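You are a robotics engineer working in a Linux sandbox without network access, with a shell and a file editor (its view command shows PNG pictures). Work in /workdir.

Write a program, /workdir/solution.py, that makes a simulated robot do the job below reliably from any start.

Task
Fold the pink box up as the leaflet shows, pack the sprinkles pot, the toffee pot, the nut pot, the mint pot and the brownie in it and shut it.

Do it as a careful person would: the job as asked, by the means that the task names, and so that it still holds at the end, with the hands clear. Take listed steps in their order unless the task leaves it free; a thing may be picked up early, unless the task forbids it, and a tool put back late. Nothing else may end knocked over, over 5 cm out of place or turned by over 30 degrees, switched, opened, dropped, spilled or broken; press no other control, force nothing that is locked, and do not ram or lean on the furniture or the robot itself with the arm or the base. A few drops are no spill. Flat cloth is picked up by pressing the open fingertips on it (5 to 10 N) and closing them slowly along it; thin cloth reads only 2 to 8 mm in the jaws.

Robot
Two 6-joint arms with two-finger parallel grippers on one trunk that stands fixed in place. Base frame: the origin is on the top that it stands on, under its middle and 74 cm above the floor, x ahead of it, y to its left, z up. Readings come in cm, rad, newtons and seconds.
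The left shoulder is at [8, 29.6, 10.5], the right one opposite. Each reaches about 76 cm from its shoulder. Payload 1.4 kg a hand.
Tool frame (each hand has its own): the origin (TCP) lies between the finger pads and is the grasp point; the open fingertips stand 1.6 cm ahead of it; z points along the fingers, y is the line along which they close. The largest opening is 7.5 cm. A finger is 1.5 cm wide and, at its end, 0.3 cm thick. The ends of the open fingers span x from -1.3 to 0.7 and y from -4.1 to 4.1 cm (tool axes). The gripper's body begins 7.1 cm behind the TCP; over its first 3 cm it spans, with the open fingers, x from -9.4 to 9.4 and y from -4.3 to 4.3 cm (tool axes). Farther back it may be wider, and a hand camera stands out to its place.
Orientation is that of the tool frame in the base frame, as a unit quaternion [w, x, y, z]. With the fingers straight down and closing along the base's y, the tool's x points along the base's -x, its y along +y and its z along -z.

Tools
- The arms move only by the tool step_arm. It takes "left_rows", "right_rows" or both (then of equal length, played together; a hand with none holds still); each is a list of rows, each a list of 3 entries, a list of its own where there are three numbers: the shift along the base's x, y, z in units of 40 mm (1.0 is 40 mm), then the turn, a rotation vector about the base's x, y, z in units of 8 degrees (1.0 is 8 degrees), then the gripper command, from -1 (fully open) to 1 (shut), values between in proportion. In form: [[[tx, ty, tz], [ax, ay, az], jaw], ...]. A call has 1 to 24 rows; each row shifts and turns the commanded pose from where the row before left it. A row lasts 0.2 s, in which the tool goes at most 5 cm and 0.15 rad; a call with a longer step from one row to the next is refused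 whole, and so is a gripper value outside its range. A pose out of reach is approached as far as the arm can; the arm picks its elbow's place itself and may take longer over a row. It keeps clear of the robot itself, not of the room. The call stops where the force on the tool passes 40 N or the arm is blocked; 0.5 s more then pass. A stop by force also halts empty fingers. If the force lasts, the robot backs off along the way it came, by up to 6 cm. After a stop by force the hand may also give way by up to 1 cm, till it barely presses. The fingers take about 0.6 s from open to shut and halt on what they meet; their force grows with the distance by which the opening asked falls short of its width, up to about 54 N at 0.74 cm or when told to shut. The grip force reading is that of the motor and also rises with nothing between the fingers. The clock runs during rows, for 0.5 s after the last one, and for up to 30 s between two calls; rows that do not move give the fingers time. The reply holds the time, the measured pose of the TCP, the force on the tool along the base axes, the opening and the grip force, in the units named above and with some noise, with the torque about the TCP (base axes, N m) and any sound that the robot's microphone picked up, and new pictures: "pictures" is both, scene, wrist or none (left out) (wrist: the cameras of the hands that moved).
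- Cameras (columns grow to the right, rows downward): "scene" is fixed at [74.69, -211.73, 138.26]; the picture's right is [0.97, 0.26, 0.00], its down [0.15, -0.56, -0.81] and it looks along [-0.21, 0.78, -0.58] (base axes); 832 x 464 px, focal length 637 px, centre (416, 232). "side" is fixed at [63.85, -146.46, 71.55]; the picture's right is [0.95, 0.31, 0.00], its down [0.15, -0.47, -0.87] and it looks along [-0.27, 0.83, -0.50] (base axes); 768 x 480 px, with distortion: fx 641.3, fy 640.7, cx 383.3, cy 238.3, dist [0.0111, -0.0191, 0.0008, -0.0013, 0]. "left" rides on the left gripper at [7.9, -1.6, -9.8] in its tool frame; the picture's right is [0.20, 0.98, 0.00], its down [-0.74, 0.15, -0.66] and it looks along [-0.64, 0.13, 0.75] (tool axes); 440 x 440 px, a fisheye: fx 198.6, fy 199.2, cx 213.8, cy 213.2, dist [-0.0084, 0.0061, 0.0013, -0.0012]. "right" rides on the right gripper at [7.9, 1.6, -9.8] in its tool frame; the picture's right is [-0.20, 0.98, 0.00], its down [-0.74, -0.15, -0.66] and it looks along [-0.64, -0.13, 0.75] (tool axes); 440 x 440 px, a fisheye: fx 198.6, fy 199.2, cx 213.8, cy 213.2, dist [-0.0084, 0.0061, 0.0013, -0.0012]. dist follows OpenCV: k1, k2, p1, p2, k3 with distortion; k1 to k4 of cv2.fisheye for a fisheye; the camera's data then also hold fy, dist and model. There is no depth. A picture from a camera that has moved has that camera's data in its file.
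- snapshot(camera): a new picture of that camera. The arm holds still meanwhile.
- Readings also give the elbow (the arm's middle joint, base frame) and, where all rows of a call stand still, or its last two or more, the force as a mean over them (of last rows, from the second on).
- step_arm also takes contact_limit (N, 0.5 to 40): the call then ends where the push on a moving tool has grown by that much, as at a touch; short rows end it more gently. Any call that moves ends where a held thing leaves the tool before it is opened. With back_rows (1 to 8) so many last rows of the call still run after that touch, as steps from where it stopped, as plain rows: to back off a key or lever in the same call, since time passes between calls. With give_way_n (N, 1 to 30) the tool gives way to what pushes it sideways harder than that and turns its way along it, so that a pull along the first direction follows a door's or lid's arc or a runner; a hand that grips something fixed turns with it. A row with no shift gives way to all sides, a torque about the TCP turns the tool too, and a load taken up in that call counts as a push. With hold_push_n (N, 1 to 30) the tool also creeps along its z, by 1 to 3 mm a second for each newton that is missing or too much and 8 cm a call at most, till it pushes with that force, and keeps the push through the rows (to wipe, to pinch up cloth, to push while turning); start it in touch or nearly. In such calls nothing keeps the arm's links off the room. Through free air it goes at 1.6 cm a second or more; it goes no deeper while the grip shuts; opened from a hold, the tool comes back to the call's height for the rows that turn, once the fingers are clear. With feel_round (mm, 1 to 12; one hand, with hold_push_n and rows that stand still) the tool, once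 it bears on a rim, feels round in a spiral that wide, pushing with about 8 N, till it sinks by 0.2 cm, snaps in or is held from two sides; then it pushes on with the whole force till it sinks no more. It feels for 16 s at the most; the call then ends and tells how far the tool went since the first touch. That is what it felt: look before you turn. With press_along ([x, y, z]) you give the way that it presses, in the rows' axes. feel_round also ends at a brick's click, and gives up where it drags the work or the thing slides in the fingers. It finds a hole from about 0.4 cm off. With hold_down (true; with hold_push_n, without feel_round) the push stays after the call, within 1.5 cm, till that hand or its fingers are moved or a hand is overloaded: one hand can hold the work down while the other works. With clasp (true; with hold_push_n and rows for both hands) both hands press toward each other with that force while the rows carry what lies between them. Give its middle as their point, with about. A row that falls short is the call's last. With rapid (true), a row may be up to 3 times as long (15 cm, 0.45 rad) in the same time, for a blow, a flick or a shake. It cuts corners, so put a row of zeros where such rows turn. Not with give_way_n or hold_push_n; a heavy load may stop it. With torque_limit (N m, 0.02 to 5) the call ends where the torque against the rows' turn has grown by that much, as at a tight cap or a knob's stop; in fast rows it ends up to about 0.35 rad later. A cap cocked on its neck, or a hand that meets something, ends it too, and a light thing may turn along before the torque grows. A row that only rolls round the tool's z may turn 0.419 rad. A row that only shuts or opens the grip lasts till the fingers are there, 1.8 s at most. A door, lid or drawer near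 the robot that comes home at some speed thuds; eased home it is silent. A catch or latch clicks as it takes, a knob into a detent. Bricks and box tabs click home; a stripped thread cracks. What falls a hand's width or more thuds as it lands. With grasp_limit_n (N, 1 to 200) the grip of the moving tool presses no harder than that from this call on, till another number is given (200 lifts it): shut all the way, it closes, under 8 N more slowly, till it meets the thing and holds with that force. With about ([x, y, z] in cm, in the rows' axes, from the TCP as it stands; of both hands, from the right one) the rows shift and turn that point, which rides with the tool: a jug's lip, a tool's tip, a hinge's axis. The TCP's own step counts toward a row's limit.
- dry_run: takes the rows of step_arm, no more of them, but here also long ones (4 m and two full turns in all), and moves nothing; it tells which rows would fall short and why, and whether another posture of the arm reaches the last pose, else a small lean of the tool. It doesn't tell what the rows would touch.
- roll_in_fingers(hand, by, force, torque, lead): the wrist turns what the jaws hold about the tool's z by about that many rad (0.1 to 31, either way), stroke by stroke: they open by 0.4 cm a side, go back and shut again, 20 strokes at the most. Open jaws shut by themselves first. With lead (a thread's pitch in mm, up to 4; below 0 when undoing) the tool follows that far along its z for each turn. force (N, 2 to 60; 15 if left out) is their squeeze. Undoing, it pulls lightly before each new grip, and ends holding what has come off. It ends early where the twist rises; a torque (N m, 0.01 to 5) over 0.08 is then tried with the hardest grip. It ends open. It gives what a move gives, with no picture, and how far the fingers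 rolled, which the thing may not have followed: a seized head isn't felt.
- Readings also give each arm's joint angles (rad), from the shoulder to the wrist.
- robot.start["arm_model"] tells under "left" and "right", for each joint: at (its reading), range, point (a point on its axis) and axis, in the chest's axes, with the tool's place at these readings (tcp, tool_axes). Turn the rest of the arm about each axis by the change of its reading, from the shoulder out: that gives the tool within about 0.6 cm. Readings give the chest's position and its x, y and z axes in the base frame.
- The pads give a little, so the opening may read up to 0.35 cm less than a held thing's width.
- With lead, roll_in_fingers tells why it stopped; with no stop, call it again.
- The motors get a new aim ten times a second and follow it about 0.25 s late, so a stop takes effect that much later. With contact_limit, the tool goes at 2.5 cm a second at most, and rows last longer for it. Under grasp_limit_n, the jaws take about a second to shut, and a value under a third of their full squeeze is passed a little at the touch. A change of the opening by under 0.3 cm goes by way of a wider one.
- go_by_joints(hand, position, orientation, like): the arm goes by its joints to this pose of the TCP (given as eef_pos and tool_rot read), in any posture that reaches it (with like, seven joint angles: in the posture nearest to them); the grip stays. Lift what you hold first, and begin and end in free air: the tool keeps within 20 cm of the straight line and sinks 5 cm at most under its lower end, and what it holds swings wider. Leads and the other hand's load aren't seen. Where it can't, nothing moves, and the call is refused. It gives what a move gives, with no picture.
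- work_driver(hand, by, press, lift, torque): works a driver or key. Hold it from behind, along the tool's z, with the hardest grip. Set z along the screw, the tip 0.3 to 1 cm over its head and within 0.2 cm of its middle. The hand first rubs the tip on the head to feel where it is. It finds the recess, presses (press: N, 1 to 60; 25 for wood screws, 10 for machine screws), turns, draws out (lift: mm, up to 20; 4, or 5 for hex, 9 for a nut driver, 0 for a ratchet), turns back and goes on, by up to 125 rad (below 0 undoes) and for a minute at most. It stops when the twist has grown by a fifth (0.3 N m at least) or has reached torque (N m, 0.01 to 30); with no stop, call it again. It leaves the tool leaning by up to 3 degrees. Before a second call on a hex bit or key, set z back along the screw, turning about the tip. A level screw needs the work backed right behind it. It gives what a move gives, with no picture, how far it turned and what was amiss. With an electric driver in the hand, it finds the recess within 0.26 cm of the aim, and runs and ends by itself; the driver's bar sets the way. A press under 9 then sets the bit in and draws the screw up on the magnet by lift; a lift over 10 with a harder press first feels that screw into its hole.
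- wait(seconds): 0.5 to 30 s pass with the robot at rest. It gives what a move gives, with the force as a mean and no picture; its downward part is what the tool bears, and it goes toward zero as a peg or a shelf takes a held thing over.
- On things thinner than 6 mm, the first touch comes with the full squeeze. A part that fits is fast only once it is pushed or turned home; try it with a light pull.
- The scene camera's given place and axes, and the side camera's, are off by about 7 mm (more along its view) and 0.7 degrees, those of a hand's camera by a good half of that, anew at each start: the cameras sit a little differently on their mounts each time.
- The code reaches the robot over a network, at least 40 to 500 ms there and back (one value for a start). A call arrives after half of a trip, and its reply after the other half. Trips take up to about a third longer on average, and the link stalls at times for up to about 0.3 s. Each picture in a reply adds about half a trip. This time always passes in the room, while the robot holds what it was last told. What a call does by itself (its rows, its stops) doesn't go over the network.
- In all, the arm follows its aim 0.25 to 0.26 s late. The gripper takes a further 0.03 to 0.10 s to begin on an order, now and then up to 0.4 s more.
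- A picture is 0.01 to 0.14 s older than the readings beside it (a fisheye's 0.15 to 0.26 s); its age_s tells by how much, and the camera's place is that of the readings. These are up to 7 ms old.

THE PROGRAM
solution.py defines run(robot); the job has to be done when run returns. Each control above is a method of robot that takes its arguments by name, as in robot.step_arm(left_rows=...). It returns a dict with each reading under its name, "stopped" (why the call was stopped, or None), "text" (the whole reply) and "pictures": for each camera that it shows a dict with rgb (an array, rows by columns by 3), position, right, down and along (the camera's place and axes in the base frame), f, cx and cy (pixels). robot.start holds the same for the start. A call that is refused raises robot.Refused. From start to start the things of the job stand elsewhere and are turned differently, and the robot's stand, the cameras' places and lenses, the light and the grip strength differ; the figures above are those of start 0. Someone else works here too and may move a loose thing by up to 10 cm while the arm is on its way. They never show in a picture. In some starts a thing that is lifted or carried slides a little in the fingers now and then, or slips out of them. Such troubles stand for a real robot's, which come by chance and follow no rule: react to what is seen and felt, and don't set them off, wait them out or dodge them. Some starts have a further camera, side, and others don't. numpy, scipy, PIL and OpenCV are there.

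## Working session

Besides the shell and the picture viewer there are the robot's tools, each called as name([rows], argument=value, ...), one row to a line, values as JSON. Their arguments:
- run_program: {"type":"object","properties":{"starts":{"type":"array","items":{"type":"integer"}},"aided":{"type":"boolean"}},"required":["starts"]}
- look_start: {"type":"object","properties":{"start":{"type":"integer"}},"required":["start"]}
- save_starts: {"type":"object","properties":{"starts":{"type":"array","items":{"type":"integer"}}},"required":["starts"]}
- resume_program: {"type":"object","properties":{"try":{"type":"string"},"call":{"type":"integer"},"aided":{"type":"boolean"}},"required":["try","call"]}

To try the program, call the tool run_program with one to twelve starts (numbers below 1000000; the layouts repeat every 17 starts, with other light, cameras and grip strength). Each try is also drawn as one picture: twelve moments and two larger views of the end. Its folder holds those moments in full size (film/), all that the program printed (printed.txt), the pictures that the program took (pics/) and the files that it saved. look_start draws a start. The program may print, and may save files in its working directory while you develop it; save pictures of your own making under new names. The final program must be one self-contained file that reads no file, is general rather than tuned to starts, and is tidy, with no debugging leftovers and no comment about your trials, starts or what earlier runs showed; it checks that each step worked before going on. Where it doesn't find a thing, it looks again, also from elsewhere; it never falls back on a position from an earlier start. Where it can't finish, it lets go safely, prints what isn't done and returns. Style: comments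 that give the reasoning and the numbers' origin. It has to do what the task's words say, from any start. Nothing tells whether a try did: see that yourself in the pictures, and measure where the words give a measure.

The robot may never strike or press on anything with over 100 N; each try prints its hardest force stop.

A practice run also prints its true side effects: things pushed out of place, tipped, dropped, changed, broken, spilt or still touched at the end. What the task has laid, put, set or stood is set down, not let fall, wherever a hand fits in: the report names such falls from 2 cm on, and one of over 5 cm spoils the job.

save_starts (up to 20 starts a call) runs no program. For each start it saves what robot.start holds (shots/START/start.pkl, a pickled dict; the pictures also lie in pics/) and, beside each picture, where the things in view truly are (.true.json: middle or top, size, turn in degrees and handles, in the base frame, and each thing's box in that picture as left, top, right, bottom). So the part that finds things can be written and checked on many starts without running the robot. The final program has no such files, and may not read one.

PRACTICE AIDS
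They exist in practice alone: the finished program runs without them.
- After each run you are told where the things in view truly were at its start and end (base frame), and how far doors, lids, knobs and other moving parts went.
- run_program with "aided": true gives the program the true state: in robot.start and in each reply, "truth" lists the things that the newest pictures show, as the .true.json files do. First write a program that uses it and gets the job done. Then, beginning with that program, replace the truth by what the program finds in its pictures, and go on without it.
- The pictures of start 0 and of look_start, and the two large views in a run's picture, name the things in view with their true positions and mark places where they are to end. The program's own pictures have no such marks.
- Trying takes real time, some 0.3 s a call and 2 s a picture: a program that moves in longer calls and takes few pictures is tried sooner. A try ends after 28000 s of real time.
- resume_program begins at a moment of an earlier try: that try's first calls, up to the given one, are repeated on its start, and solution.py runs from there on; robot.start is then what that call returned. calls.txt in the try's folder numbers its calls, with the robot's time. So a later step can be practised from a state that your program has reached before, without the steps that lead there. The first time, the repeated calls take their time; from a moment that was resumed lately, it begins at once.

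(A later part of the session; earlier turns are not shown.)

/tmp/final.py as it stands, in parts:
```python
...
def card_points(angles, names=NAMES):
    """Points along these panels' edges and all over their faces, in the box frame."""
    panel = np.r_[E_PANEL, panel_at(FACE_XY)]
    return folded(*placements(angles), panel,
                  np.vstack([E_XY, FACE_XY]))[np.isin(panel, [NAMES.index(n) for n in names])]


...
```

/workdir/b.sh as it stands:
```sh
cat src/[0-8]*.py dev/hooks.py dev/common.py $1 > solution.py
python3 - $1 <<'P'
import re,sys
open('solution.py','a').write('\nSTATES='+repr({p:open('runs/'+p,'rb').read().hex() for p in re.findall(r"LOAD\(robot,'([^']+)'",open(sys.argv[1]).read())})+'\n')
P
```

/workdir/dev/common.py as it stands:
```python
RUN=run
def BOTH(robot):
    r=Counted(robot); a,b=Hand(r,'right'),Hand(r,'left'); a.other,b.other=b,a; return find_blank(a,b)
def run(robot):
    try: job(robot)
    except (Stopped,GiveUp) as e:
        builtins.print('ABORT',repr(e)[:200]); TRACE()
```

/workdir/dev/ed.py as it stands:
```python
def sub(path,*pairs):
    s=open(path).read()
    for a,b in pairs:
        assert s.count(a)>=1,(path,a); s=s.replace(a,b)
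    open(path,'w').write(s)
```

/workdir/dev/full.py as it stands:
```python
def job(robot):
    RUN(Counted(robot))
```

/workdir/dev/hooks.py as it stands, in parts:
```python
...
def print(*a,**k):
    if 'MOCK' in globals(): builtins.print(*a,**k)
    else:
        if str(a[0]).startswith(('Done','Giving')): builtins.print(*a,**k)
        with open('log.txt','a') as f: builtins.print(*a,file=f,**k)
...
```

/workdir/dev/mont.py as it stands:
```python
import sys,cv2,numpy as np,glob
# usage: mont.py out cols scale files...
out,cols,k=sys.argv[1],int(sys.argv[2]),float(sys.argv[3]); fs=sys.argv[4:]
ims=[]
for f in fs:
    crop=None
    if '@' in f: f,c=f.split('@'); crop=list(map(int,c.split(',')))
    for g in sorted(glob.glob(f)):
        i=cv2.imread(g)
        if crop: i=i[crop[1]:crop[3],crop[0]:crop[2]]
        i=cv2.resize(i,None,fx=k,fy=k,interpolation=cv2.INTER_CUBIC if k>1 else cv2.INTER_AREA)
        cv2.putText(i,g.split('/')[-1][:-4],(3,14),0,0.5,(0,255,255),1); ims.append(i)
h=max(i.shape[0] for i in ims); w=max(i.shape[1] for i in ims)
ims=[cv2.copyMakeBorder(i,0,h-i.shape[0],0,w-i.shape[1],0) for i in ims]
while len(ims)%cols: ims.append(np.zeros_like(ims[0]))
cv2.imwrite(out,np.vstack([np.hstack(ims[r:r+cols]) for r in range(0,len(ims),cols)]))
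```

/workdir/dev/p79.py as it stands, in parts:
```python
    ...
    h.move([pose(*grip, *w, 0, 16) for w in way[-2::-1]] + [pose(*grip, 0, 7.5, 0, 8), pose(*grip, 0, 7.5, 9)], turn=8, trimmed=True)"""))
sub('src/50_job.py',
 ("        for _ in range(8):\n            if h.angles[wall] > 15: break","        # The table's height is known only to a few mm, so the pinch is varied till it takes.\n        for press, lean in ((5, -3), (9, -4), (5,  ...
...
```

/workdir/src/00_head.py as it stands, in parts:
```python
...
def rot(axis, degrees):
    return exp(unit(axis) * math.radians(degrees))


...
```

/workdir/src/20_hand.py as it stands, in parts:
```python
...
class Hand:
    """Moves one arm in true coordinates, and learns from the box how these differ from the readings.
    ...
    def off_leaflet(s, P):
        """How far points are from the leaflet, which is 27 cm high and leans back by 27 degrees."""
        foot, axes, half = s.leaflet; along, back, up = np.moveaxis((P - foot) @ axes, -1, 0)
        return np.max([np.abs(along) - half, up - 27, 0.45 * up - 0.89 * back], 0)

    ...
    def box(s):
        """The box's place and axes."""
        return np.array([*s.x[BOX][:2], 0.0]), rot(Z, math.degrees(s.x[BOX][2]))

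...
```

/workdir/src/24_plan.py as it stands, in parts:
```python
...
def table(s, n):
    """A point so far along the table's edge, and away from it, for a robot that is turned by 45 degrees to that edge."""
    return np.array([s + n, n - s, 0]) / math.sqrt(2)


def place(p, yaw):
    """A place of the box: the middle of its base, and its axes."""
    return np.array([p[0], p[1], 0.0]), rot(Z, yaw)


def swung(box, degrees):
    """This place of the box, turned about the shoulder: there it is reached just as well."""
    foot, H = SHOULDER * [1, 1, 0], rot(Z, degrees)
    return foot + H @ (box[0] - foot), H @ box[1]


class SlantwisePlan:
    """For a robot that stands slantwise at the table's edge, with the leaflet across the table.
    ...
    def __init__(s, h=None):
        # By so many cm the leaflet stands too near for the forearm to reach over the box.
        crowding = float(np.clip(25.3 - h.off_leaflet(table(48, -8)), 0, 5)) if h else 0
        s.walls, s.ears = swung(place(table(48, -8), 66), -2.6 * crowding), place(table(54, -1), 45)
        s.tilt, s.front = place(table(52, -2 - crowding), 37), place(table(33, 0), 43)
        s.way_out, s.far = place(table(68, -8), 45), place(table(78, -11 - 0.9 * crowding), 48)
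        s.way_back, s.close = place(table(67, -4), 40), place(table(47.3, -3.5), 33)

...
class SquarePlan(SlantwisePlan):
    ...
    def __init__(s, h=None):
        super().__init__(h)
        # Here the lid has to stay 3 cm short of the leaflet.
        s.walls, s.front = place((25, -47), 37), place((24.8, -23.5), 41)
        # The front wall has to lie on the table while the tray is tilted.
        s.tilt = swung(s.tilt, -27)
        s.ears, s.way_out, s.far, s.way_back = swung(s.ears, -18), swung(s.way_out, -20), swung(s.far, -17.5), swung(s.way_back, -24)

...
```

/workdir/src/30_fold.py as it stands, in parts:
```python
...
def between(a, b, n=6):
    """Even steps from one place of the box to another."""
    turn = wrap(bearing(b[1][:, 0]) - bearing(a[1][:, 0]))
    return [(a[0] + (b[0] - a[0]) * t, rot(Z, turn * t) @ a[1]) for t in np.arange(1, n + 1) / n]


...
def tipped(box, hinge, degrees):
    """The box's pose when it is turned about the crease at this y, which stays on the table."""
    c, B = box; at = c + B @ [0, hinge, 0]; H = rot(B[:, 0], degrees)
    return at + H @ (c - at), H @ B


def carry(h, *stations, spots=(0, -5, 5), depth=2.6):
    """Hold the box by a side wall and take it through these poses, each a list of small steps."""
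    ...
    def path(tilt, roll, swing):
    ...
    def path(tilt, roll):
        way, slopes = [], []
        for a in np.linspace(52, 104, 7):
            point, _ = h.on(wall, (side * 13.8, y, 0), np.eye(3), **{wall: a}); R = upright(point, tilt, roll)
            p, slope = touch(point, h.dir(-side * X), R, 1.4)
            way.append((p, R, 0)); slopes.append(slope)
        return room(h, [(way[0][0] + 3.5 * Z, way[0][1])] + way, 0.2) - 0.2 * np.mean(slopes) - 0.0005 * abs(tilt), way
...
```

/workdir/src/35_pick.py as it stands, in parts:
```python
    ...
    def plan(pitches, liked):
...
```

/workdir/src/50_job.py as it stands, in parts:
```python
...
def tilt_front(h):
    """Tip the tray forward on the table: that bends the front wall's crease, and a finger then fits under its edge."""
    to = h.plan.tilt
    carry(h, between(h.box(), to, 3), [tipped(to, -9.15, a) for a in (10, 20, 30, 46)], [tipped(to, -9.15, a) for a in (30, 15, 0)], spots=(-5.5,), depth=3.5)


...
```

run_program(starts=[129,123,126,132,128,119])

```text
start 129: the program ran to its end; ended at 1559 s after 822 calls; force stops 1, the hardest at 44 N; side effects: none; picture: runs/083_start129/film.png
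truly, at the start (base frame, cm): pink box middle [24.4, -39.4, 0.2], turned 50.0 degrees; sprinkles pot middle [62.1, -66.4, 1.4], turned -49.0 degrees; pink box inside top [24.3, -39.3, 0.3], turned 50.0 degrees; toffee pot middle [19.6, 0.2, 1.4], turned -134.0 degrees; nut pot middle [47.2, -52.9, 1.4], turned -135.0 degrees; mint pot middle [50.6, -38.4, 1.4], turned 155.0 degrees; brownie middle [61.9, -39.0, 1.2], turned -82.0 degrees; pink box left side middle [17.1, -48.0, 0.2], turned to 0.0 degrees (shut 90.0, open 0.0); pink box left front ear middle [26.1, -55.6, 0.2], turned to -0.0 degrees (shut 90.0, open 0.0); pink box left back ear middle [8.3, -40.4, 0.2], turned to 0.0 degrees (shut 90.0, open 0.0); black shaft seal middle [28.3, 15.6, 0.7], turned -43.0 degrees; pink box front wall middle [33.4, -47.0, 0.2], turned to -0.0 degrees (shut 90.0, open 0.0); pink box wall top middle [35.6, -48.9, 0.2], turned to -0.0 degrees (shut 90.0, open 0.0); pink box back wall middle [15.5, -31.8, 0.2], turned to -0.0 degrees (shut 90.0, open 0.0); pink box inner wall middle [37.7, -50.7, 0.2], turned to -0.0 degrees (shut 90.0, open 0.0); pink box left lid wing middle [0.1, -32.2, 0.2], turned to 0.0 degrees (shut 90.0, open 0.0)
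truly, at the end (base frame, cm): pink box middle [32.9, -37.4, 0.2], turned 28.0 degrees; sprinkles pot middle [38.4, -38.8, 1.7], turned 9.0 degrees; pink box inside top [32.8, -37.3, 0.3], turned 28.0 degrees; toffee pot middle [27.4, -35.5, 1.7], turned 26.0 degrees; nut pot middle [31.4, -41.6, 1.7], turned 142.0 degrees; mint pot middle [34.9, -31.7, 1.7], turned 91.0 degrees; brownie middle [33.1, -37.2, 1.5], turned -108.0 degrees; pink box lid middle [32.6, -36.8, 4.9], turned to 94.3 degrees (shut 90.0, open 0.0); pink box wall top middle [37.0, -45.3, 5.3], turned to 79.9 degrees (shut 90.0, open 0.0); pink box left lid wing middle [25.7, -40.7, 3.0], turned to 98.3 degrees (shut 90.0, open 0.0); pink box right lid wing middle [39.9, -33.3, 2.9], turned to 92.1 degrees (shut 90.0, open 0.0); pink box left side middle [25.2, -41.4, 2.7], turned to 89.6 degrees (shut 90.0, open 0.0); pink box back wall middle [28.6, -29.2, 2.7], turned to 87.7 degrees (shut 90.0, open 0.0); pink box lid flap middle [36.6, -44.5, 2.5], turned to 85.5 degrees (shut 90.0, open 0.0); pink box right side middle [40.6, -33.4, 2.7], turned to 89.6 degrees (shut 90.0, open 0.0); pink box inner wall middle [36.8, -44.9, 2.9], turned to 99.1 degrees (shut 90.0, open 0.0)
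truly, parts that move: pink box left side turns from 90 (shut) to 0 (open) degrees: 0 at the start, -0.1 to 137.9 on the way, 89.6 at the end; pink box left front ear turns from 90 (shut) to 0 (open) degrees: -0 at the start, -9.2 to 172 on the way, 89.6 at the end; pink box left back ear turns from 90 (shut) to 0 (open) degrees: 0 at the start, -8 to 172 on the way, 89.5 at the end; pink box front wall turns from 90 (shut) to 0 (open) degrees: -0 at the start, -5.8 to 90.7 on the way, 89.5 at the end; pink box wall top turns from 90 (shut) to 0 (open) degrees: -0 at the start, -0 to 96.8 on the way, 79.9 at the end; pink box back wall turns from 90 (shut) to 0 (open) degrees: -0 at the start, -17.4 to 89.8 on the way, 87.7 at the end; pink box inner wall turns from 90 (shut) to 0 (open) degrees: -0 at the start, -0 to 108.5 on the way, 99.1 at the end; pink box left lid wing turns from 90 (shut) to 0 (open) degrees: 0 at the start, 0 to 170.8 on the way, 98.3 at the end
move_thing was stopped: stopped in row 15 (right hand): the held thing left the tool; the commanded pose is now the measured one
fold_side was stopped: stopped in row 15 (right hand): the force on the tool passed its limit at 44 N (the readings are from after the stop); the commanded pose is now the measured one
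put_in was stopped: stopped in row 9 (right hand): the held thing left the tool; the commanded pose is now the measured one
shut was stopped: the card does not give
Done: the box is folded, packed and shut.

start 123: the program ran to its end; ended at 1356 s after 720 calls; force stops 0; side effects: none; picture: runs/083_start123/film.png
truly, at the start (base frame, cm): pink box middle [21.2, -21.1, 0.2], turned 47.0 degrees; sprinkles pot middle [50.4, -45.2, 1.4], turned 98.0 degrees; pink box inside top [21.1, -21.0, 0.3], turned 47.0 degrees; toffee pot middle [18.2, 1.6, 1.4], turned 178.0 degrees; nut pot middle [37.9, -56.3, 1.4], turned -170.0 degrees; mint pot middle [43.0, -49.7, 1.4], turned -138.0 degrees; brownie middle [51.9, -26.7, 1.2], turned 58.0 degrees; pink box left front ear middle [22.2, -37.3, 0.2], turned to -0.0 degrees (shut 90.0, open 0.0); pink box left side middle [13.6, -29.4, 0.2], turned to 0.0 degrees (shut 90.0, open 0.0); pink box inner wall middle [34.0, -33.0, 0.2], turned to 0.0 degrees (shut 90.0, open 0.0); pink box wall top middle [31.9, -31.0, 0.2], turned to -0.0 degrees (shut 90.0, open 0.0); pink box front wall middle [29.8, -29.1, 0.2], turned to -0.0 degrees (shut 90.0, open 0.0); black shaft seal middle [21.2, 22.6, 0.7], turned -43.0 degrees; box leaflet middle [39.5, 4.4, 13.3], turned -37.0 degrees; pink box left back ear middle [5.0, -21.5, 0.2], turned to 0.0 degrees (shut 90.0, open 0.0); pink box right front ear middle [37.4, -20.9, 0.2], turned to -0.0 degrees (shut 90.0, open 0.0)
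truly, at the end (base frame, cm): pink box middle [32.1, -36.0, 0.2], turned 33.0 degrees; sprinkles pot middle [37.8, -37.2, 1.7], turned 123.0 degrees; pink box inside top [32.1, -35.8, 0.3], turned 33.0 degrees; toffee pot middle [25.9, -34.3, 1.7], turned 175.0 degrees; nut pot middle [33.7, -30.5, 1.7], turned -49.0 degrees; mint pot middle [30.9, -40.7, 1.7], turned 176.0 degrees; brownie middle [31.9, -35.5, 1.5], turned 77.0 degrees; pink box lid middle [31.8, -35.4, 5.1], turned to 93.2 degrees (shut 90.0, open 0.0); pink box wall top middle [36.9, -43.4, 5.3], turned to 79.8 degrees (shut 90.0, open 0.0); pink box right lid wing middle [38.7, -31.3, 3.1], turned to 95.4 degrees (shut 90.0, open 0.0); pink box left lid wing middle [25.1, -40.0, 3.1], turned to 93.1 degrees (shut 90.0, open 0.0); pink box lid flap middle [36.5, -42.7, 2.9], turned to 86.6 degrees (shut 90.0, open 0.0); pink box right side middle [39.4, -31.3, 2.7], turned to 89.4 degrees (shut 90.0, open 0.0); pink box left side middle [24.9, -40.7, 2.7], turned to 89.7 degrees (shut 90.0, open 0.0); pink box inner wall middle [36.7, -43.1, 2.9], turned to 99.3 degrees (shut 90.0, open 0.0); pink box back wall middle [27.1, -28.2, 2.7], turned to 87.6 degrees (shut 90.0, open 0.0)
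truly, parts that move: pink box left front ear turns from 90 (shut) to 0 (open) degrees: -0 at the start, -7.3 to 172 on the way, 89.6 at the end; pink box left side turns from 90 (shut) to 0 (open) degrees: 0 at the start, -0.1 to 137.9 on the way, 89.7 at the end; pink box inner wall turns from 90 (shut) to 0 (open) degrees: 0 at the start, 0 to 109 on the way, 99.3 at the end; pink box wall top turns from 90 (shut) to 0 (open) degrees: -0 at the start, -0 to 96.4 on the way, 79.8 at the end; pink box front wall turns from 90 (shut) to 0 (open) degrees: -0 at the start, -0 to 90.7 on the way, 89.5 at the end; pink box left back ear turns from 90 (shut) to 0 (open) degrees: 0 at the start, -6.5 to 172 on the way, 89.9 at the end; pink box right front ear turns from 90 (shut) to 0 (open) degrees: -0 at the start, -9 to 172 on the way, 89.6 at the end; pink box right side turns from 90 (shut) to 0 (open) degrees: 0 at the start, -0.1 to 139 on the way, 89.4 at the end
Done: the box is folded, packed and shut.

start 126: the program ran to its end; ended at 1650 s after 743 calls; force stops 0; side effects: none; picture: runs/083_start126/film.png
truly, at the start (base frame, cm): pink box middle [25.7, -34.1, 0.2], turned 55.0 degrees; sprinkles pot middle [46.0, -63.7, 1.4], turned -59.0 degrees; pink box inside top [25.5, -34.0, 0.3], turned 55.0 degrees; toffee pot middle [13.7, 2.0, 1.4], turned 96.0 degrees; nut pot middle [36.8, -59.5, 1.4], turned 80.0 degrees; mint pot middle [44.5, -53.8, 1.4], turned -53.0 degrees; brownie middle [60.7, -49.4, 1.2], turned -48.0 degrees; pink box left side middle [19.3, -43.4, 0.2], turned to 0.0 degrees (shut 90.0, open 0.0); pink box left front ear middle [29.0, -50.0, 0.2], turned to -0.0 degrees (shut 90.0, open 0.0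); black shaft seal middle [28.3, 15.6, 0.7], turned -43.0 degrees; pink box left back ear middle [9.7, -36.7, 0.2], turned to 0.0 degrees (shut 90.0, open 0.0); pink box front wall middle [35.3, -40.8, 0.2], turned to -0.0 degrees (shut 90.0, open 0.0); pink box wall top middle [37.7, -42.5, 0.2], turned to -0.0 degrees (shut 90.0, open 0.0); pink box back wall middle [16.0, -27.5, 0.2], turned to -0.0 degrees (shut 90.0, open 0.0); pink box inner wall middle [40.0, -44.1, 0.2], turned to 0.0 degrees (shut 90.0, open 0.0); pink box left lid wing middle [0.7, -29.3, 0.2], turned to 0.0 degrees (shut 90.0, open 0.0)
truly, at the end (base frame, cm): pink box middle [32.6, -37.7, 0.2], turned 28.0 degrees; sprinkles pot middle [34.5, -31.9, 1.7], turned -63.0 degrees; pink box inside top [32.5, -37.5, 0.3], turned 28.0 degrees; toffee pot middle [27.3, -35.7, 1.7], turned -89.0 degrees; nut pot middle [31.3, -43.0, 1.7], turned 86.0 degrees; mint pot middle [38.6, -39.6, 1.7], turned -60.0 degrees; brownie middle [33.1, -37.7, 1.5], turned -16.0 degrees; pink box lid middle [32.3, -37.1, 5.1], turned to 93.0 degrees (shut 90.0, open 0.0); pink box wall top middle [36.7, -45.5, 5.3], turned to 78.3 degrees (shut 90.0, open 0.0); pink box right lid wing middle [39.3, -33.7, 3.2], turned to 101.3 degrees (shut 90.0, open 0.0); pink box left lid wing middle [25.3, -41.1, 3.1], turned to 93.9 degrees (shut 90.0, open 0.0); pink box back wall middle [28.2, -29.5, 2.7], turned to 87.8 degrees (shut 90.0, open 0.0); pink box right side middle [40.2, -33.6, 2.7], turned to 89.5 degrees (shut 90.0, open 0.0); pink box lid flap middle [36.3, -44.8, 2.9], turned to 86.8 degrees (shut 90.0, open 0.0); pink box left side middle [24.9, -41.7, 2.7], turned to 89.9 degrees (shut 90.0, open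 0.0); pink box inner wall middle [36.5, -45.1, 2.9], turned to 100.8 degrees (shut 90.0, open 0.0)
truly, parts that move: pink box left side turns from 90 (shut) to 0 (open) degrees: 0 at the start, -0.1 to 137.5 on the way, 89.9 at the end; pink box left front ear turns from 90 (shut) to 0 (open) degrees: -0 at the start, -6.7 to 172 on the way, 89.6 at the end; pink box left back ear turns from 90 (shut) to 0 (open) degrees: 0 at the start, -6 to 172 on the way, 92 at the end; pink box front wall turns from 90 (shut) to 0 (open) degrees: -0 at the start, -0 to 90.5 on the way, 89.6 at the end; pink box wall top turns from 90 (shut) to 0 (open) degrees: -0 at the start, -0 to 96.4 on the way, 78.3 at the end; pink box back wall turns from 90 (shut) to 0 (open) degrees: -0 at the start, -6.1 to 89.2 on the way, 87.8 at the end; pink box inner wall turns from 90 (shut) to 0 (open) degrees: 0 at the start, 0 to 111.1 on the way, 100.8 at the end; pink box left lid wing turns from 90 (shut) to 0 (open) degrees: 0 at the start, 0 to 165.5 on the way, 93.9 at the end
shut was stopped: the card does not give
Done: the box is folded, packed and shut.

start 132: the program ran to its end; ended at 103 s after 59 calls; force stops 0; side effects: none; picture: runs/083_start132/film.png
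truly, at the start (base frame, cm): pink box middle [26.5, -34.3, 0.2], turned 55.0 degrees; sprinkles pot middle [38.9, -18.6, 1.4], turned 65.0 degrees; pink box inside top [26.4, -34.2, 0.3], turned 55.0 degrees; toffee pot middle [12.1, -3.4, 1.4], turned -96.0 degrees; nut pot middle [50.3, -65.3, 1.4], turned -105.0 degrees; mint pot middle [65.8, -45.8, 1.4], turned 54.0 degrees; brownie middle [52.0, -52.4, 1.2], turned 161.0 degrees; pink box left side middle [20.2, -43.6, 0.2], turned to 0.0 degrees (shut 90.0, open 0.0); pink box left front ear middle [29.8, -50.2, 0.2], turned to -0.0 degrees (shut 90.0, open 0.0); black shaft seal middle [28.3, 15.6, 0.7], turned -43.0 degrees; pink box left back ear middle [10.6, -36.9, 0.2], turned to 0.0 degrees (shut 90.0, open 0.0); pink box front wall middle [36.2, -41.0, 0.2], turned to -0.0 degrees (shut 90.0, open 0.0); pink box wall top middle [38.6, -42.6, 0.2], turned to -0.0 degrees (shut 90.0, open 0.0); pink box back wall middle [16.9, -27.7, 0.2], turned to -0.0 degrees (shut 90.0, open 0.0); pink box inner wall middle [40.9, -44.3, 0.2], turned to 0.0 degrees (shut 90.0, open 0.0); pink box left lid wing middle [1.6, -29.5, 0.2], turned to 0.0 degrees (shut 90.0, open 0.0)
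truly, at the end (base frame, cm): pink box middle [26.5, -34.3, 0.2], turned 55.0 degrees; sprinkles pot middle [38.9, -18.6, 1.4], turned 65.0 degrees; pink box inside top [26.4, -34.2, 0.3], turned 55.0 degrees; toffee pot middle [12.1, -3.4, 1.4], turned -96.0 degrees; nut pot middle [50.3, -65.3, 1.4], turned -105.0 degrees; mint pot middle [65.8, -45.8, 1.4], turned 54.0 degrees; brownie middle [52.0, -52.4, 1.2], turned 161.0 degrees; black shaft seal middle [28.3, 15.6, 0.7], turned -43.0 degrees; pink box right lid wing middle [13.2, -12.7, 0.2], turned to 0.0 degrees (shut 90.0, open 0.0); pink box lid flap middle [-1.2, -15.2, 0.2], turned to 0.0 degrees (shut 90.0, open 0.0); pink box right back ear middle [23.3, -18.5, 0.2], turned to 0.0 degrees (shut 90.0, open 0.0); pink box lid middle [7.7, -21.3, 0.2], turned to 0.0 degrees (shut 90.0, open 0.0); pink box back wall middle [16.9, -27.7, 0.2], turned to -0.0 degrees (shut 90.0, open 0.0); box leaflet middle [49.5, -4.7, 13.3], turned -48.0 degrees; pink box left lid wing middle [1.6, -29.5, 0.2], turned to 0.0 degrees (shut 90.0, open 0.0); pink box right side middle [32.9, -25.1, 0.2], turned to 0.0 degrees (shut 90.0, open 0.0)
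truly, parts that move: pink box left side turns from 90 (shut) to 0 (open) degrees: 0 at the start, 0 to 0 on the way, 0 at the end; pink box left front ear turns from 90 (shut) to 0 (open) degrees: -0 at the start, -0 to -0 on the way, -0 at the end; pink box left back ear turns from 90 (shut) to 0 (open) degrees: 0 at the start, 0 to 0 on the way, 0 at the end; pink box front wall turns from 90 (shut) to 0 (open) degrees: -0 at the start, -0 to -0 on the way, -0 at the end; pink box wall top turns from 90 (shut) to 0 (open) degrees: -0 at the start, -0 to -0 on the way, -0 at the end; pink box back wall turns from 90 (shut) to 0 (open) degrees: -0 at the start, -0 to -0 on the way, -0 at the end; pink box inner wall turns from 90 (shut) to 0 (open) degrees: 0 at the start, 0 to 0 on the way, 0 at the end; pink box left lid wing turns from 90 (shut) to 0 (open) degrees: 0 at the start, 0 to 0 on the way, 0 at the end
Giving up, since not all five things are to be seen. Not done: making room for the box, folding the side walls, folding the ears in, rolling the front wall over, folding the back wall, the flap and the wings, packing the pots and the brownie, shutting the lid.

start 128: the program ran to its end; ended at 675 s after 292 calls; force stops 0; side effects: kit box left dust is still touched; picture: runs/083_start128/film.png
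truly, at the start (base frame, cm): pink box middle [27.6, -28.6, 0.2], turned 55.0 degrees; sprinkles pot middle [55.1, -45.6, 1.4], turned -38.0 degrees; pink box inside top [27.5, -28.5, 0.3], turned 55.0 degrees; toffee pot middle [20.1, 0.4, 1.4], turned -152.0 degrees; nut pot middle [35.6, -57.5, 1.4], turned 55.0 degrees; mint pot middle [42.3, -67.2, 1.4], turned -33.0 degrees; brownie middle [63.3, -55.0, 1.2], turned 154.0 degrees; black shaft seal middle [28.3, 15.6, 0.7], turned -43.0 degrees; pink box left side middle [21.1, -37.8, 0.2], turned to 0.0 degrees (shut 90.0, open 0.0); pink box left front ear middle [30.8, -44.5, 0.2], turned to -0.0 degrees (shut 90.0, open 0.0); pink box left back ear middle [11.6, -31.0, 0.2], turned to 0.0 degrees (shut 90.0, open 0.0); pink box front wall middle [37.2, -35.3, 0.2], turned to -0.0 degrees (shut 90.0, open 0.0); pink box wall top middle [39.6, -37.0, 0.2], turned to -0.0 degrees (shut 90.0, open 0.0); pink box inner wall middle [41.9, -38.6, 0.2], turned to 0.0 degrees (shut 90.0, open 0.0); pink box back wall middle [18.0, -21.8, 0.2], turned to -0.0 degrees (shut 90.0, open 0.0); pink box left lid wing middle [2.7, -23.6, 0.2], turned to 0.0 degrees (shut 90.0, open 0.0)
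truly, at the end (base frame, cm): pink box middle [32.7, -41.6, 1.7], turned 31.0 degrees; sprinkles pot middle [60.3, -43.4, 1.4], turned -34.0 degrees; pink box inside top [32.6, -41.4, 1.8], turned 31.0 degrees; toffee pot middle [23.4, 3.3, 1.4], turned -174.0 degrees; nut pot middle [18.9, 7.7, 1.4], turned -161.0 degrees; mint pot middle [61.4, -36.4, 1.4], turned -4.0 degrees; brownie middle [63.3, -55.0, 1.2], turned 154.0 degrees; pink box left front ear middle [31.4, -52.5, 6.3], turned to 94.3 degrees (shut 90.0, open 0.0); pink box right front ear middle [43.9, -44.9, 4.0], turned to 94.0 degrees (shut 90.0, open 0.0); pink box left side middle [24.6, -46.6, 5.4], turned to 59.1 degrees (shut 90.0, open 0.0); pink box front wall middle [38.8, -51.5, 2.2], turned to 17.6 degrees (shut 90.0, open 0.0); pink box right side middle [41.4, -36.3, 2.3], turned to 59.8 degrees (shut 90.0, open 0.0); pink box left back ear middle [22.4, -37.9, 6.6], turned to 94.3 degrees (shut 90.0, open 0.0); pink box wall top middle [40.4, -53.8, 3.0], turned to 0.4 degrees (shut 90.0, open 0.0); pink box right back ear middle [35.0, -30.1, 4.2], turned to 92.1 degrees (shut 90.0, open 0.0); pink box inner wall middle [41.9, -56.0, 3.9], turned to 1.0 degrees (shut 90.0, open 0.0)
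truly, parts that move: pink box left side turns from 90 (shut) to 0 (open) degrees: 0 at the start, -0.4 to 137.7 on the way, 59.1 at the end; pink box left front ear turns from 90 (shut) to 0 (open) degrees: -0 at the start, -6.6 to 172 on the way, 94.3 at the end; pink box left back ear turns from 90 (shut) to 0 (open) degrees: 0 at the start, -6.1 to 172 on the way, 94.3 at the end; pink box front wall turns from 90 (shut) to 0 (open) degrees: -0 at the start, -0 to 42.2 on the way, 17.6 at the end; pink box wall top turns from 90 (shut) to 0 (open) degrees: -0 at the start, -0 to 0.4 on the way, 0.4 at the end; pink box inner wall turns from 90 (shut) to 0 (open) degrees: 0 at the start, 0 to 1.3 on the way, 1 at the end; pink box back wall turns from 90 (shut) to 0 (open) degrees: -0 at the start, -49.8 to 12.7 on the way, 4.5 at the end; pink box left lid wing turns from 90 (shut) to 0 (open) degrees: 0 at the start, 0 to 0.1 on the way, 0.1 at the end
Giving up, since the box is not to be seen. Not done: rolling the front wall over, folding the back wall, the flap and the wings, packing the pots and the brownie, shutting the lid.

start 119: the program ran to its end; ended at 1340 s after 692 calls; force stops 0; side effects: none; picture: runs/083_start119/film.png
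truly, at the start (base frame, cm): pink box middle [26.3, -39.1, 0.2], turned 55.0 degrees; sprinkles pot middle [42.8, -24.3, 1.4], turned -168.0 degrees; pink box inside top [26.2, -39.0, 0.3], turned 55.0 degrees; toffee pot middle [24.5, -3.5, 1.4], turned -76.0 degrees; nut pot middle [48.5, -54.1, 1.4], turned 12.0 degrees; mint pot middle [44.2, -69.0, 1.4], turned -23.0 degrees; brownie middle [56.0, -42.5, 1.2], turned -126.0 degrees; pink box left side middle [19.8, -48.2, 0.2], turned to 0.0 degrees (shut 90.0, open 0.0); pink box left back ear middle [10.3, -41.5, 0.2], turned to 0.0 degrees (shut 90.0, open 0.0); pink box left front ear middle [29.4, -55.0, 0.2], turned to -0.0 degrees (shut 90.0, open 0.0); black shaft seal middle [28.3, 15.6, 0.7], turned -43.0 degrees; pink box back wall middle [16.7, -32.3, 0.2], turned to -0.0 degrees (shut 90.0, open 0.0); pink box front wall middle [35.9, -45.8, 0.2], turned to -0.0 degrees (shut 90.0, open 0.0); pink box wall top middle [38.2, -47.5, 0.2], turned to -0.0 degrees (shut 90.0, open 0.0); pink box left lid wing middle [1.4, -33.9, 0.2], turned to 0.0 degrees (shut 90.0, open 0.0); pink box inner wall middle [40.6, -49.2, 0.2], turned to -0.0 degrees (shut 90.0, open 0.0)
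truly, at the end (base frame, cm): pink box middle [32.5, -37.2, 0.2], turned 31.0 degrees; sprinkles pot middle [34.1, -31.3, 1.7], turned -111.0 degrees; pink box inside top [32.4, -37.1, 0.3], turned 31.0 degrees; toffee pot middle [26.7, -35.2, 1.7], turned -158.0 degrees; nut pot middle [39.0, -38.6, 1.7], turned 38.0 degrees; mint pot middle [31.2, -42.5, 1.7], turned -45.0 degrees; brownie middle [32.7, -37.0, 1.5], turned 167.0 degrees; pink box lid middle [32.1, -36.6, 4.9], turned to 94.4 degrees (shut 90.0, open 0.0); pink box wall top middle [37.0, -44.8, 5.3], turned to 77.9 degrees (shut 90.0, open 0.0); pink box right lid wing middle [38.9, -32.8, 3.0], turned to 100.9 degrees (shut 90.0, open 0.0); pink box left lid wing middle [25.2, -41.1, 2.9], turned to 88.0 degrees (shut 90.0, open 0.0); pink box right side middle [39.9, -32.8, 2.7], turned to 89.6 degrees (shut 90.0, open 0.0); pink box lid flap middle [36.6, -44.1, 2.5], turned to 85.4 degrees (shut 90.0, open 0.0); pink box inner wall middle [36.8, -44.5, 2.9], turned to 101.1 degrees (shut 90.0, open 0.0); pink box left side middle [25.0, -41.7, 2.7], turned to 89.7 degrees (shut 90.0, open 0.0); pink box back wall middle [27.7, -29.3, 2.7], turned to 87.7 degrees (shut 90.0, open 0.0)
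truly, parts that move: pink box left side turns from 90 (shut) to 0 (open) degrees: 0 at the start, 0 to 138.5 on the way, 89.7 at the end; pink box left back ear turns from 90 (shut) to 0 (open) degrees: 0 at the start, -7.2 to 172 on the way, 90.2 at the end; pink box left front ear turns from 90 (shut) to 0 (open) degrees: -0 at the start, -7.8 to 172 on the way, 89.6 at the end; pink box back wall turns from 90 (shut) to 0 (open) degrees: -0 at the start, -2 to 90.5 on the way, 87.7 at the end; pink box front wall turns from 90 (shut) to 0 (open) degrees: -0 at the start, -0 to 90.6 on the way, 89.6 at the end; pink box wall top turns from 90 (shut) to 0 (open) degrees: -0 at the start, -0 to 91.2 on the way, 77.9 at the end; pink box left lid wing turns from 90 (shut) to 0 (open) degrees: 0 at the start, 0 to 160.2 on the way, 88 at the end; pink box inner wall turns from 90 (shut) to 0 (open) degrees: -0 at the start, -0 to 108.3 on the way, 101.1 at the end
Done: the box is folded, packed and shut.
```

```bash
cd /workdir; ls runs/083_start128/pics | grep png | tail -22 | tr '\n' ' '; echo; ls runs/083_start128/film; tail -45 runs/083_start128/calls.txt | tr '\n' ';'; echo; ls runs/083_start132/pics | grep png | tr '\n' ' '; cat dev/off.py dev/cam.py
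```

```text
257_right.png 260_right.png 266_left.png 268_left.png 270_left.png 280_right.png 282_right.png 290_right.png 292_right.png 299_right.png 301_right.png 307_right.png 310_right.png 324_right.png 327_right.png 328_scene.png 330_right.png 333_right.png 334_scene.png 336_right.png 339_right.png 340_scene.png 
00_0s.png
01_37s.png
02_61s.png
03_95s.png
04_120s.png
05_173s.png
06_223s.png
07_319s.png
08_398s.png
09_563s.png
10_643s.png
11_675s.png
248 556.5 s step_arm;249 561.8 s step_arm;250 563.1 s step_arm;251 565.6 s step_arm;252 567.8 s step_arm;253 568.9 s step_arm;254 574.2 s step_arm;255 575.2 s step_arm;256 582.0 s step_arm;257 586.9 s step_arm;258 588.1 s step_arm;259 590.6 s step_arm;260 592.6 s step_arm;261 593.7 s step_arm;262 598.8 s step_arm;263 599.8 s step_arm;264 602.1 s step_arm;265 603.7 s step_arm;266 607.0 s step_arm;267 612.2 s step_arm;268 613.7 s step_arm;269 615.3 s step_arm;270 617.6 s step_arm;271 621.3 s step_arm;272 624.8 s step_arm;273 626.4 s step_arm;274 627.7 s step_arm;275 630.8 s step_arm;276 631.9 s step_arm;277 637.8 s step_arm;278 641.2 s step_arm;279 642.3 s step_arm;280 643.0 s snapshot;281 646.2 s step_arm;282 647.3 s step_arm;283 653.3 s step_arm;284 656.5 s step_arm;285 657.6 s step_arm;286 658.4 s snapshot;287 662.0 s step_arm;288 663.1 s step_arm;289 669.0 s step_arm;290 672.3 s step_arm;291 673.5 s step_arm;292 674.2 s snapshot;
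000_left.png 000_right.png 000_scene.png 000_side.png 002_right.png 005_right.png 007_right.png 008_scene.png 010_right.png 011_scene.png 014_right.png 015_scene.png 017_right.png 019_scene.png 022_right.png 023_scene.png 026_right.png 027_scene.png 029_right.png 032_right.png 034_right.png 037_right.png 039_right.png 042_right.png 046_right.png 048_right.png 051_right.png 053_right.png 056_right.png 058_right.png 061_right.png 063_right.png 066_right.png 068_right.png 071_right.png 073_right.png import sys,glob,json,pickle,cv2; sys.path.insert(0,'dev'); sys.path.insert(0,'.')
import numpy as np, cam, solution as S
S.MOCK=1
class R0:
    Refused=Exception; robot=type("Mock",(),{})()
    def __init__(s): s.start=cam.start(9)
def hand(run,tag,k=0):
    n,d,more=pickle.load(open(f'runs/{run}/state_{tag}.pkl','rb')); e=d[k]
    h=S.Hand(R0(),e['name']); h.reply=h.robot.start; v=h.view(False); h.mount=v.mount; h.__dict__.update(e); h.robot.n=0
    return h,[S.Thing(*t) for t in more['things']]
def view(h,path,opening=7.5):
    pic=json.load(open(path[:-4]+'.json')); pic['rgb']=cv2.imread(path)[...,::-1].copy()
    for k in('position','right','down','along'): pic[k]=np.array(pic[k])
    told=S.Camera(h.picture(pic)); R=told.R@h.mount[1].T; h.read_R=R; h.read_p=told.p-R@h.mount[0]; h.opening=opening
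    h.reply={'pictures':{h.name:pic}}; return h.view(False)
import numpy as np, json, glob, pickle, cv2
def project(cam, P):
    P=np.asarray(P,float)-np.asarray(cam['position'])
    x=P@np.asarray(cam['right']); y=P@np.asarray(cam['down']); z=P@np.asarray(cam['along'])
    fx=cam['f']; fy=cam.get('fy',fx); m=cam.get('model')
    if m=='fisheye':
        r=np.hypot(x,y)+1e-9; t=np.arctan2(r,z); k=cam['dist']
        td=t*(1+k[0]*t**2+k[1]*t**4+k[2]*t**6+k[3]*t**8); a=x/r*td; b=y/r*td
    else:
        z=np.maximum(z,1e-3); a=x/z; b=y/z
        if m=='radial':
            k1,k2,p1,p2,k3=cam['dist']; r2=np.minimum(a*a+b*b,1.5); s=1+k1*r2+k2*r2**2+k3*r2**3
            a,b=a*s+2*p1*a*b+p2*(r2+2*a*a), b*s+p1*(r2+2*b*b)+2*p2*a*b
    return np.stack([cam['cx']+fx*a,cam['cy']+fy*b],-1)
def truth(s):
    th={}
    for f in glob.glob(f'shots/{s}/pics/*.true.json'):
        for t in json.load(open(f))['things']: th[t['name']]=t
    return th
def start(s): return pickle.load(open(f'shots/{s}/start.pkl','rb'))
def topview(cam,x0=-30,x1=90,y0=-90,y1=90,k=4,z=0):
    X,Y=np.meshgrid(np.arange(x1,x0,-1/k),np.arange(y1,y0,-1/k),indexing='ij')
    uv=project(cam,np.stack([X,Y,np.full_like(X,z)],-1)).astype(np.float32)
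    return cv2.remap(cam['rgb'],uv[...,0],uv[...,1],cv2.INTER_LINEAR)
```

View /workdir/runs/083_start128/film.png

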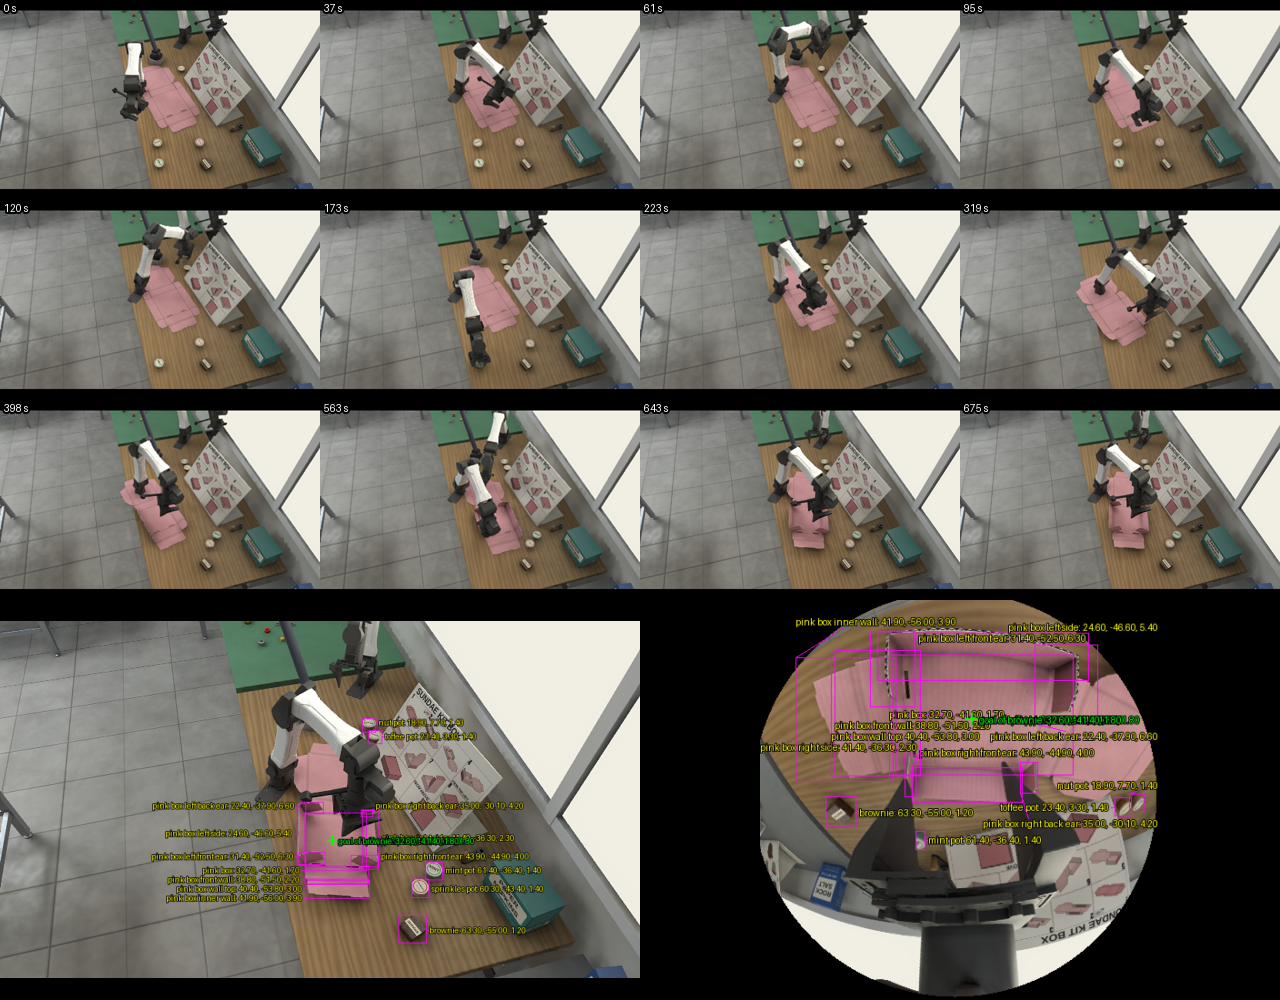

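```bash
cd /workdir; sh b.sh dev/full.py; grep -n -A14 'saved ears' runs/078_start77/log.txt | cut -c1-260; cat > dev/t95.py <<'P'
import sys; sys.path.insert(0,'dev'); sys.path.insert(0,'.')
import numpy as np, solution as S
LEAF={2:(40.6,18.6,-39),10:(40.6,15.1,-39),13:(37.1,22.1,-49),0:(34.5,22.8,-47),4:(26.3,21.4,-39),9:(42.7,17.2,-37),14:(37.1,17.9,-47),15:(32.2,20.7,-47)}
class H: off_leaflet=S.Hand.off_leaflet
for k,(a,b,y) in LEAF.items():
    h=H(); h.leaflet=S.table(a,b),S.rot(S.Z,y),21.3; pl=S.SlantwisePlan(h)
    C=S.card_points(dict(sideL=70,sideR=70,earFL=90,earFR=90,earBL=90,earBR=90))
    def cl(b): P=b[0]+C@b[1].T; return round(h.off_leaflet(P).min()/0.89,1), round(np.hypot(*(P-S.SHOULDER)[:,:2].T).min(),1)
    print(k,'crowd',round(25.3-h.off_leaflet(S.table(48,-8)),1),'plain',cl(S.SlantwisePlan().tilt),'tilt',cl(pl.tilt),'ears',cl(pl.ears),'front',cl(pl.front))
P
python3 dev/t95.py | sed 's/np.float64//g'; for r in runs/08[0-2]_start*; do echo $r $(grep -A8 'saved ears' $r/log.txt | grep -oE "(leant|touch|struck|bump)[^]]*" | head -2); done
```

```text
251:=== saved ears at call 260
252-plan carry:1178 2 0.13
253-#261r carry:1179      t=582 box[-12.45  -3.06   6.66] err[-0.24  0.55 -0.01] r[1.4 0.8 0.6] F[-1.  0.  1.] o=3.51/3.50 g=0.1  
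254-#262r carry:1179      t=583 box[-10.27  -5.2    3.31] err[-0.01  0.31  0.22] r[ 0.4 -0.1  1.2] F[1. 0. 0.] o=3.51/3.50 g=0.0  
255-#263r carry:1180      t=584 box[-10.17  -5.46   3.28] err[0.09 0.06 0.18] r[ 0.  -0.5  0.8] F[-1.  0.  2.] o=0.2/0.00 g=56.2  
256-#264r carry:1182      t=586 box[-11.58  -2.01   3.31] err[ 0.2  -0.14  0.21] r[-0.2 -0.7  1.3] F[-1. -2.  3.] o=0.18/0.00 g=57.0  
257-#265r carry:1182      t=590 box[-12.24  -5.98   5.06] err[ 0.1  -0.83  0.29] r[-3.  -1.4  0. ] F[-1.  1.  5.] o=0.19/0.00 g=56.1  
258-#266r carry:1182      t=593 box[-11.28  -1.72   3.44] err[0.5  0.15 0.34] r[ 2.1 -3.  -1.9] F[ 3. -0.  3.] o=0.22/0.00 g=56.0  
259-#267r carry:1184      t=594 box[-10.28  -5.55   3.18] err[-0.02 -0.02  0.08] r[ 0.5 -0.2  0.1] F[-0. -2.  1.] o=3.01/3.00 g=0.1  
260-#268r carry:1185      t=595 box[-13.14  -4.08   7.78] err[-0.27 -0.97 -0.11] r[-1.5  1.  -0.8] F[-0. -0. -2.] o=3.01/3.00 g=0.0  
261-#269r work:1693       t=598 box[ 0.07 -4.19 10.96] err[ 0.07 -0.19 -0.04] r[-0.3 -0.7  1.3] F[-1.  2. -1.] o=7.49/7.50 g=0.0  
262-#272r work:1693       t=608 box[-0.05 -4.19 10.93] err[-0.06 -0.18 -0.07] r[ 0.3 -0.3 -0.1] F[ 0. -1. -1.] o=7.49/7.50 g=0.1  
263-#273    fit r 63/137+67/212 62/173+43/321 A=0.7 box[ 35.9 -38.3] 35.4 sideL=54~1.2 sideR=74~1.3 front=17~0.6 | T: BOX[35.9,-37.7,0.9] 34 tilt4 earBL=95 earBR=92 earFL=94 earFR=94 front=18 sideL=59 sideR=60
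264-#274    fit r 76/178+57/274 A=0.7 box[ 36.7 -37.6] 32.1 sideL=65~1.5 sideR=60~3.7 front=15~0.7 | T: BOX[35.9,-37.7,0.9] 34 tilt4 earBL=95 earBR=92 earFL=94 earFR=94 front=18 sideL=59 sideR=60
265-#274    fit r 13/163+52/300 A=0.3 box[ 35.5 -36.6] 51.4 sideL=73~1.2 sideR=72~3.5 front=20~1.4 | T: BOX[35.9,-37.7,0.9] 34 tilt4 earBL=95 earBR=92 earFL=94 earFR=94 front=18 sideL=59 sideR=60
2 crowd 1.1 plain ((2.5), (5.9)) tilt ((3.6), (4.9)) ears ((5.4), (3.4)) front ((4.3), (6.8))
10 crowd 4.2 plain ((-1.0), (5.9)) tilt ((3.2), (1.8)) ears ((1.9), (3.4)) front ((2.4), (6.8))
13 crowd -0.7 plain ((8.5), (5.9)) tilt ((8.5), (5.9)) ears ((10.8), (3.4)) front ((10.5), (6.8))
0 crowd -1.7 plain ((8.7), (5.9)) tilt ((8.7), (5.9)) ears ((11.3), (3.4)) front ((10.3), (6.8))
4 crowd -2.7 plain ((6.8), (5.9)) tilt ((6.8), (5.9)) ears ((9.7), (3.4)) front ((5.5), (6.8))
9 crowd 2.4 plain ((0.3), (5.9)) tilt ((2.7), (3.5)) ears ((3.1), (3.4)) front ((4.4), (6.8))
14 crowd 2.6 plain ((3.9), (5.9)) tilt ((6.5), (3.3)) ears ((6.5), (3.4)) front ((5.5), (6.8))
15 crowd 0.3 plain ((6.5), (5.9)) tilt ((6.8), (5.7)) ears ((9.1), (3.4)) front ((8.1), (6.8))
runs/080_start81
runs/080_start83
runs/080_start85
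runs/080_start87
runs/080_start89
runs/080_start91
runs/081_start101
runs/081_start104
runs/081_start106
runs/081_start86
runs/081_start94
runs/081_start96
runs/082_start103
runs/082_start111
runs/082_start112
runs/082_start116
runs/082_start117
runs/082_start121
```

```bash
cd /workdir; python3 dev/mont.py m.png 4 0.75 'runs/083_start132/pics/0[0-7][0-9]_right.png' 2>&1 | tail -1; python3 -c "
import cv2; im=cv2.imread('m.png'); print(im.shape)"
```

```text
(2310, 1320, 3)
```

```bash
cd /workdir; python3 - <<'P'
import sys; sys.path.insert(0,'dev')
from ed import sub
sub('src/24_plan.py',
("""        s.tilt, s.front = place(table(52, -2 - crowding), 37), place(table(33, 0), 43)
""","""        # Raised, the lid has to keep 6 cm from the shoulder. Flat, it may lie nearer to that, and must keep off the leaflet.
        s.tilt, s.level = place(table(52, -2), 37), place(table(52, -2 - 0.85 * crowding), 37)
        s.front = place(table(33, 0), 43)
"""),
("        s.tilt = swung(s.tilt, -27)","        s.tilt = s.level = swung(s.tilt, -27)"))
sub('src/50_job.py',
("""    to = h.plan.tilt
    carry(h, between(h.box(), to, 3), [tipped(to, -9.15, a) for a in (10, 20, 30, 46)], [tipped(to, -9.15, a) for a in (30, 15, 0)], spots=(-5.5,), depth=3.5)""",
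"""    up = [tipped(h.plan.tilt, -9.15, a) for a in (9, 20, 30, 46)]
    carry(h, between(h.box(), h.plan.level, 3), up, up[-2::-1] + [h.plan.level], spots=(-5.5,), depth=3.5)"""))
P
python3 dev/mont.py m.png 4 0.75 'runs/083_start132/pics/0[0-4][0-9]_right.png' 2>&1 | tail -1
```

```text
(no output)
```

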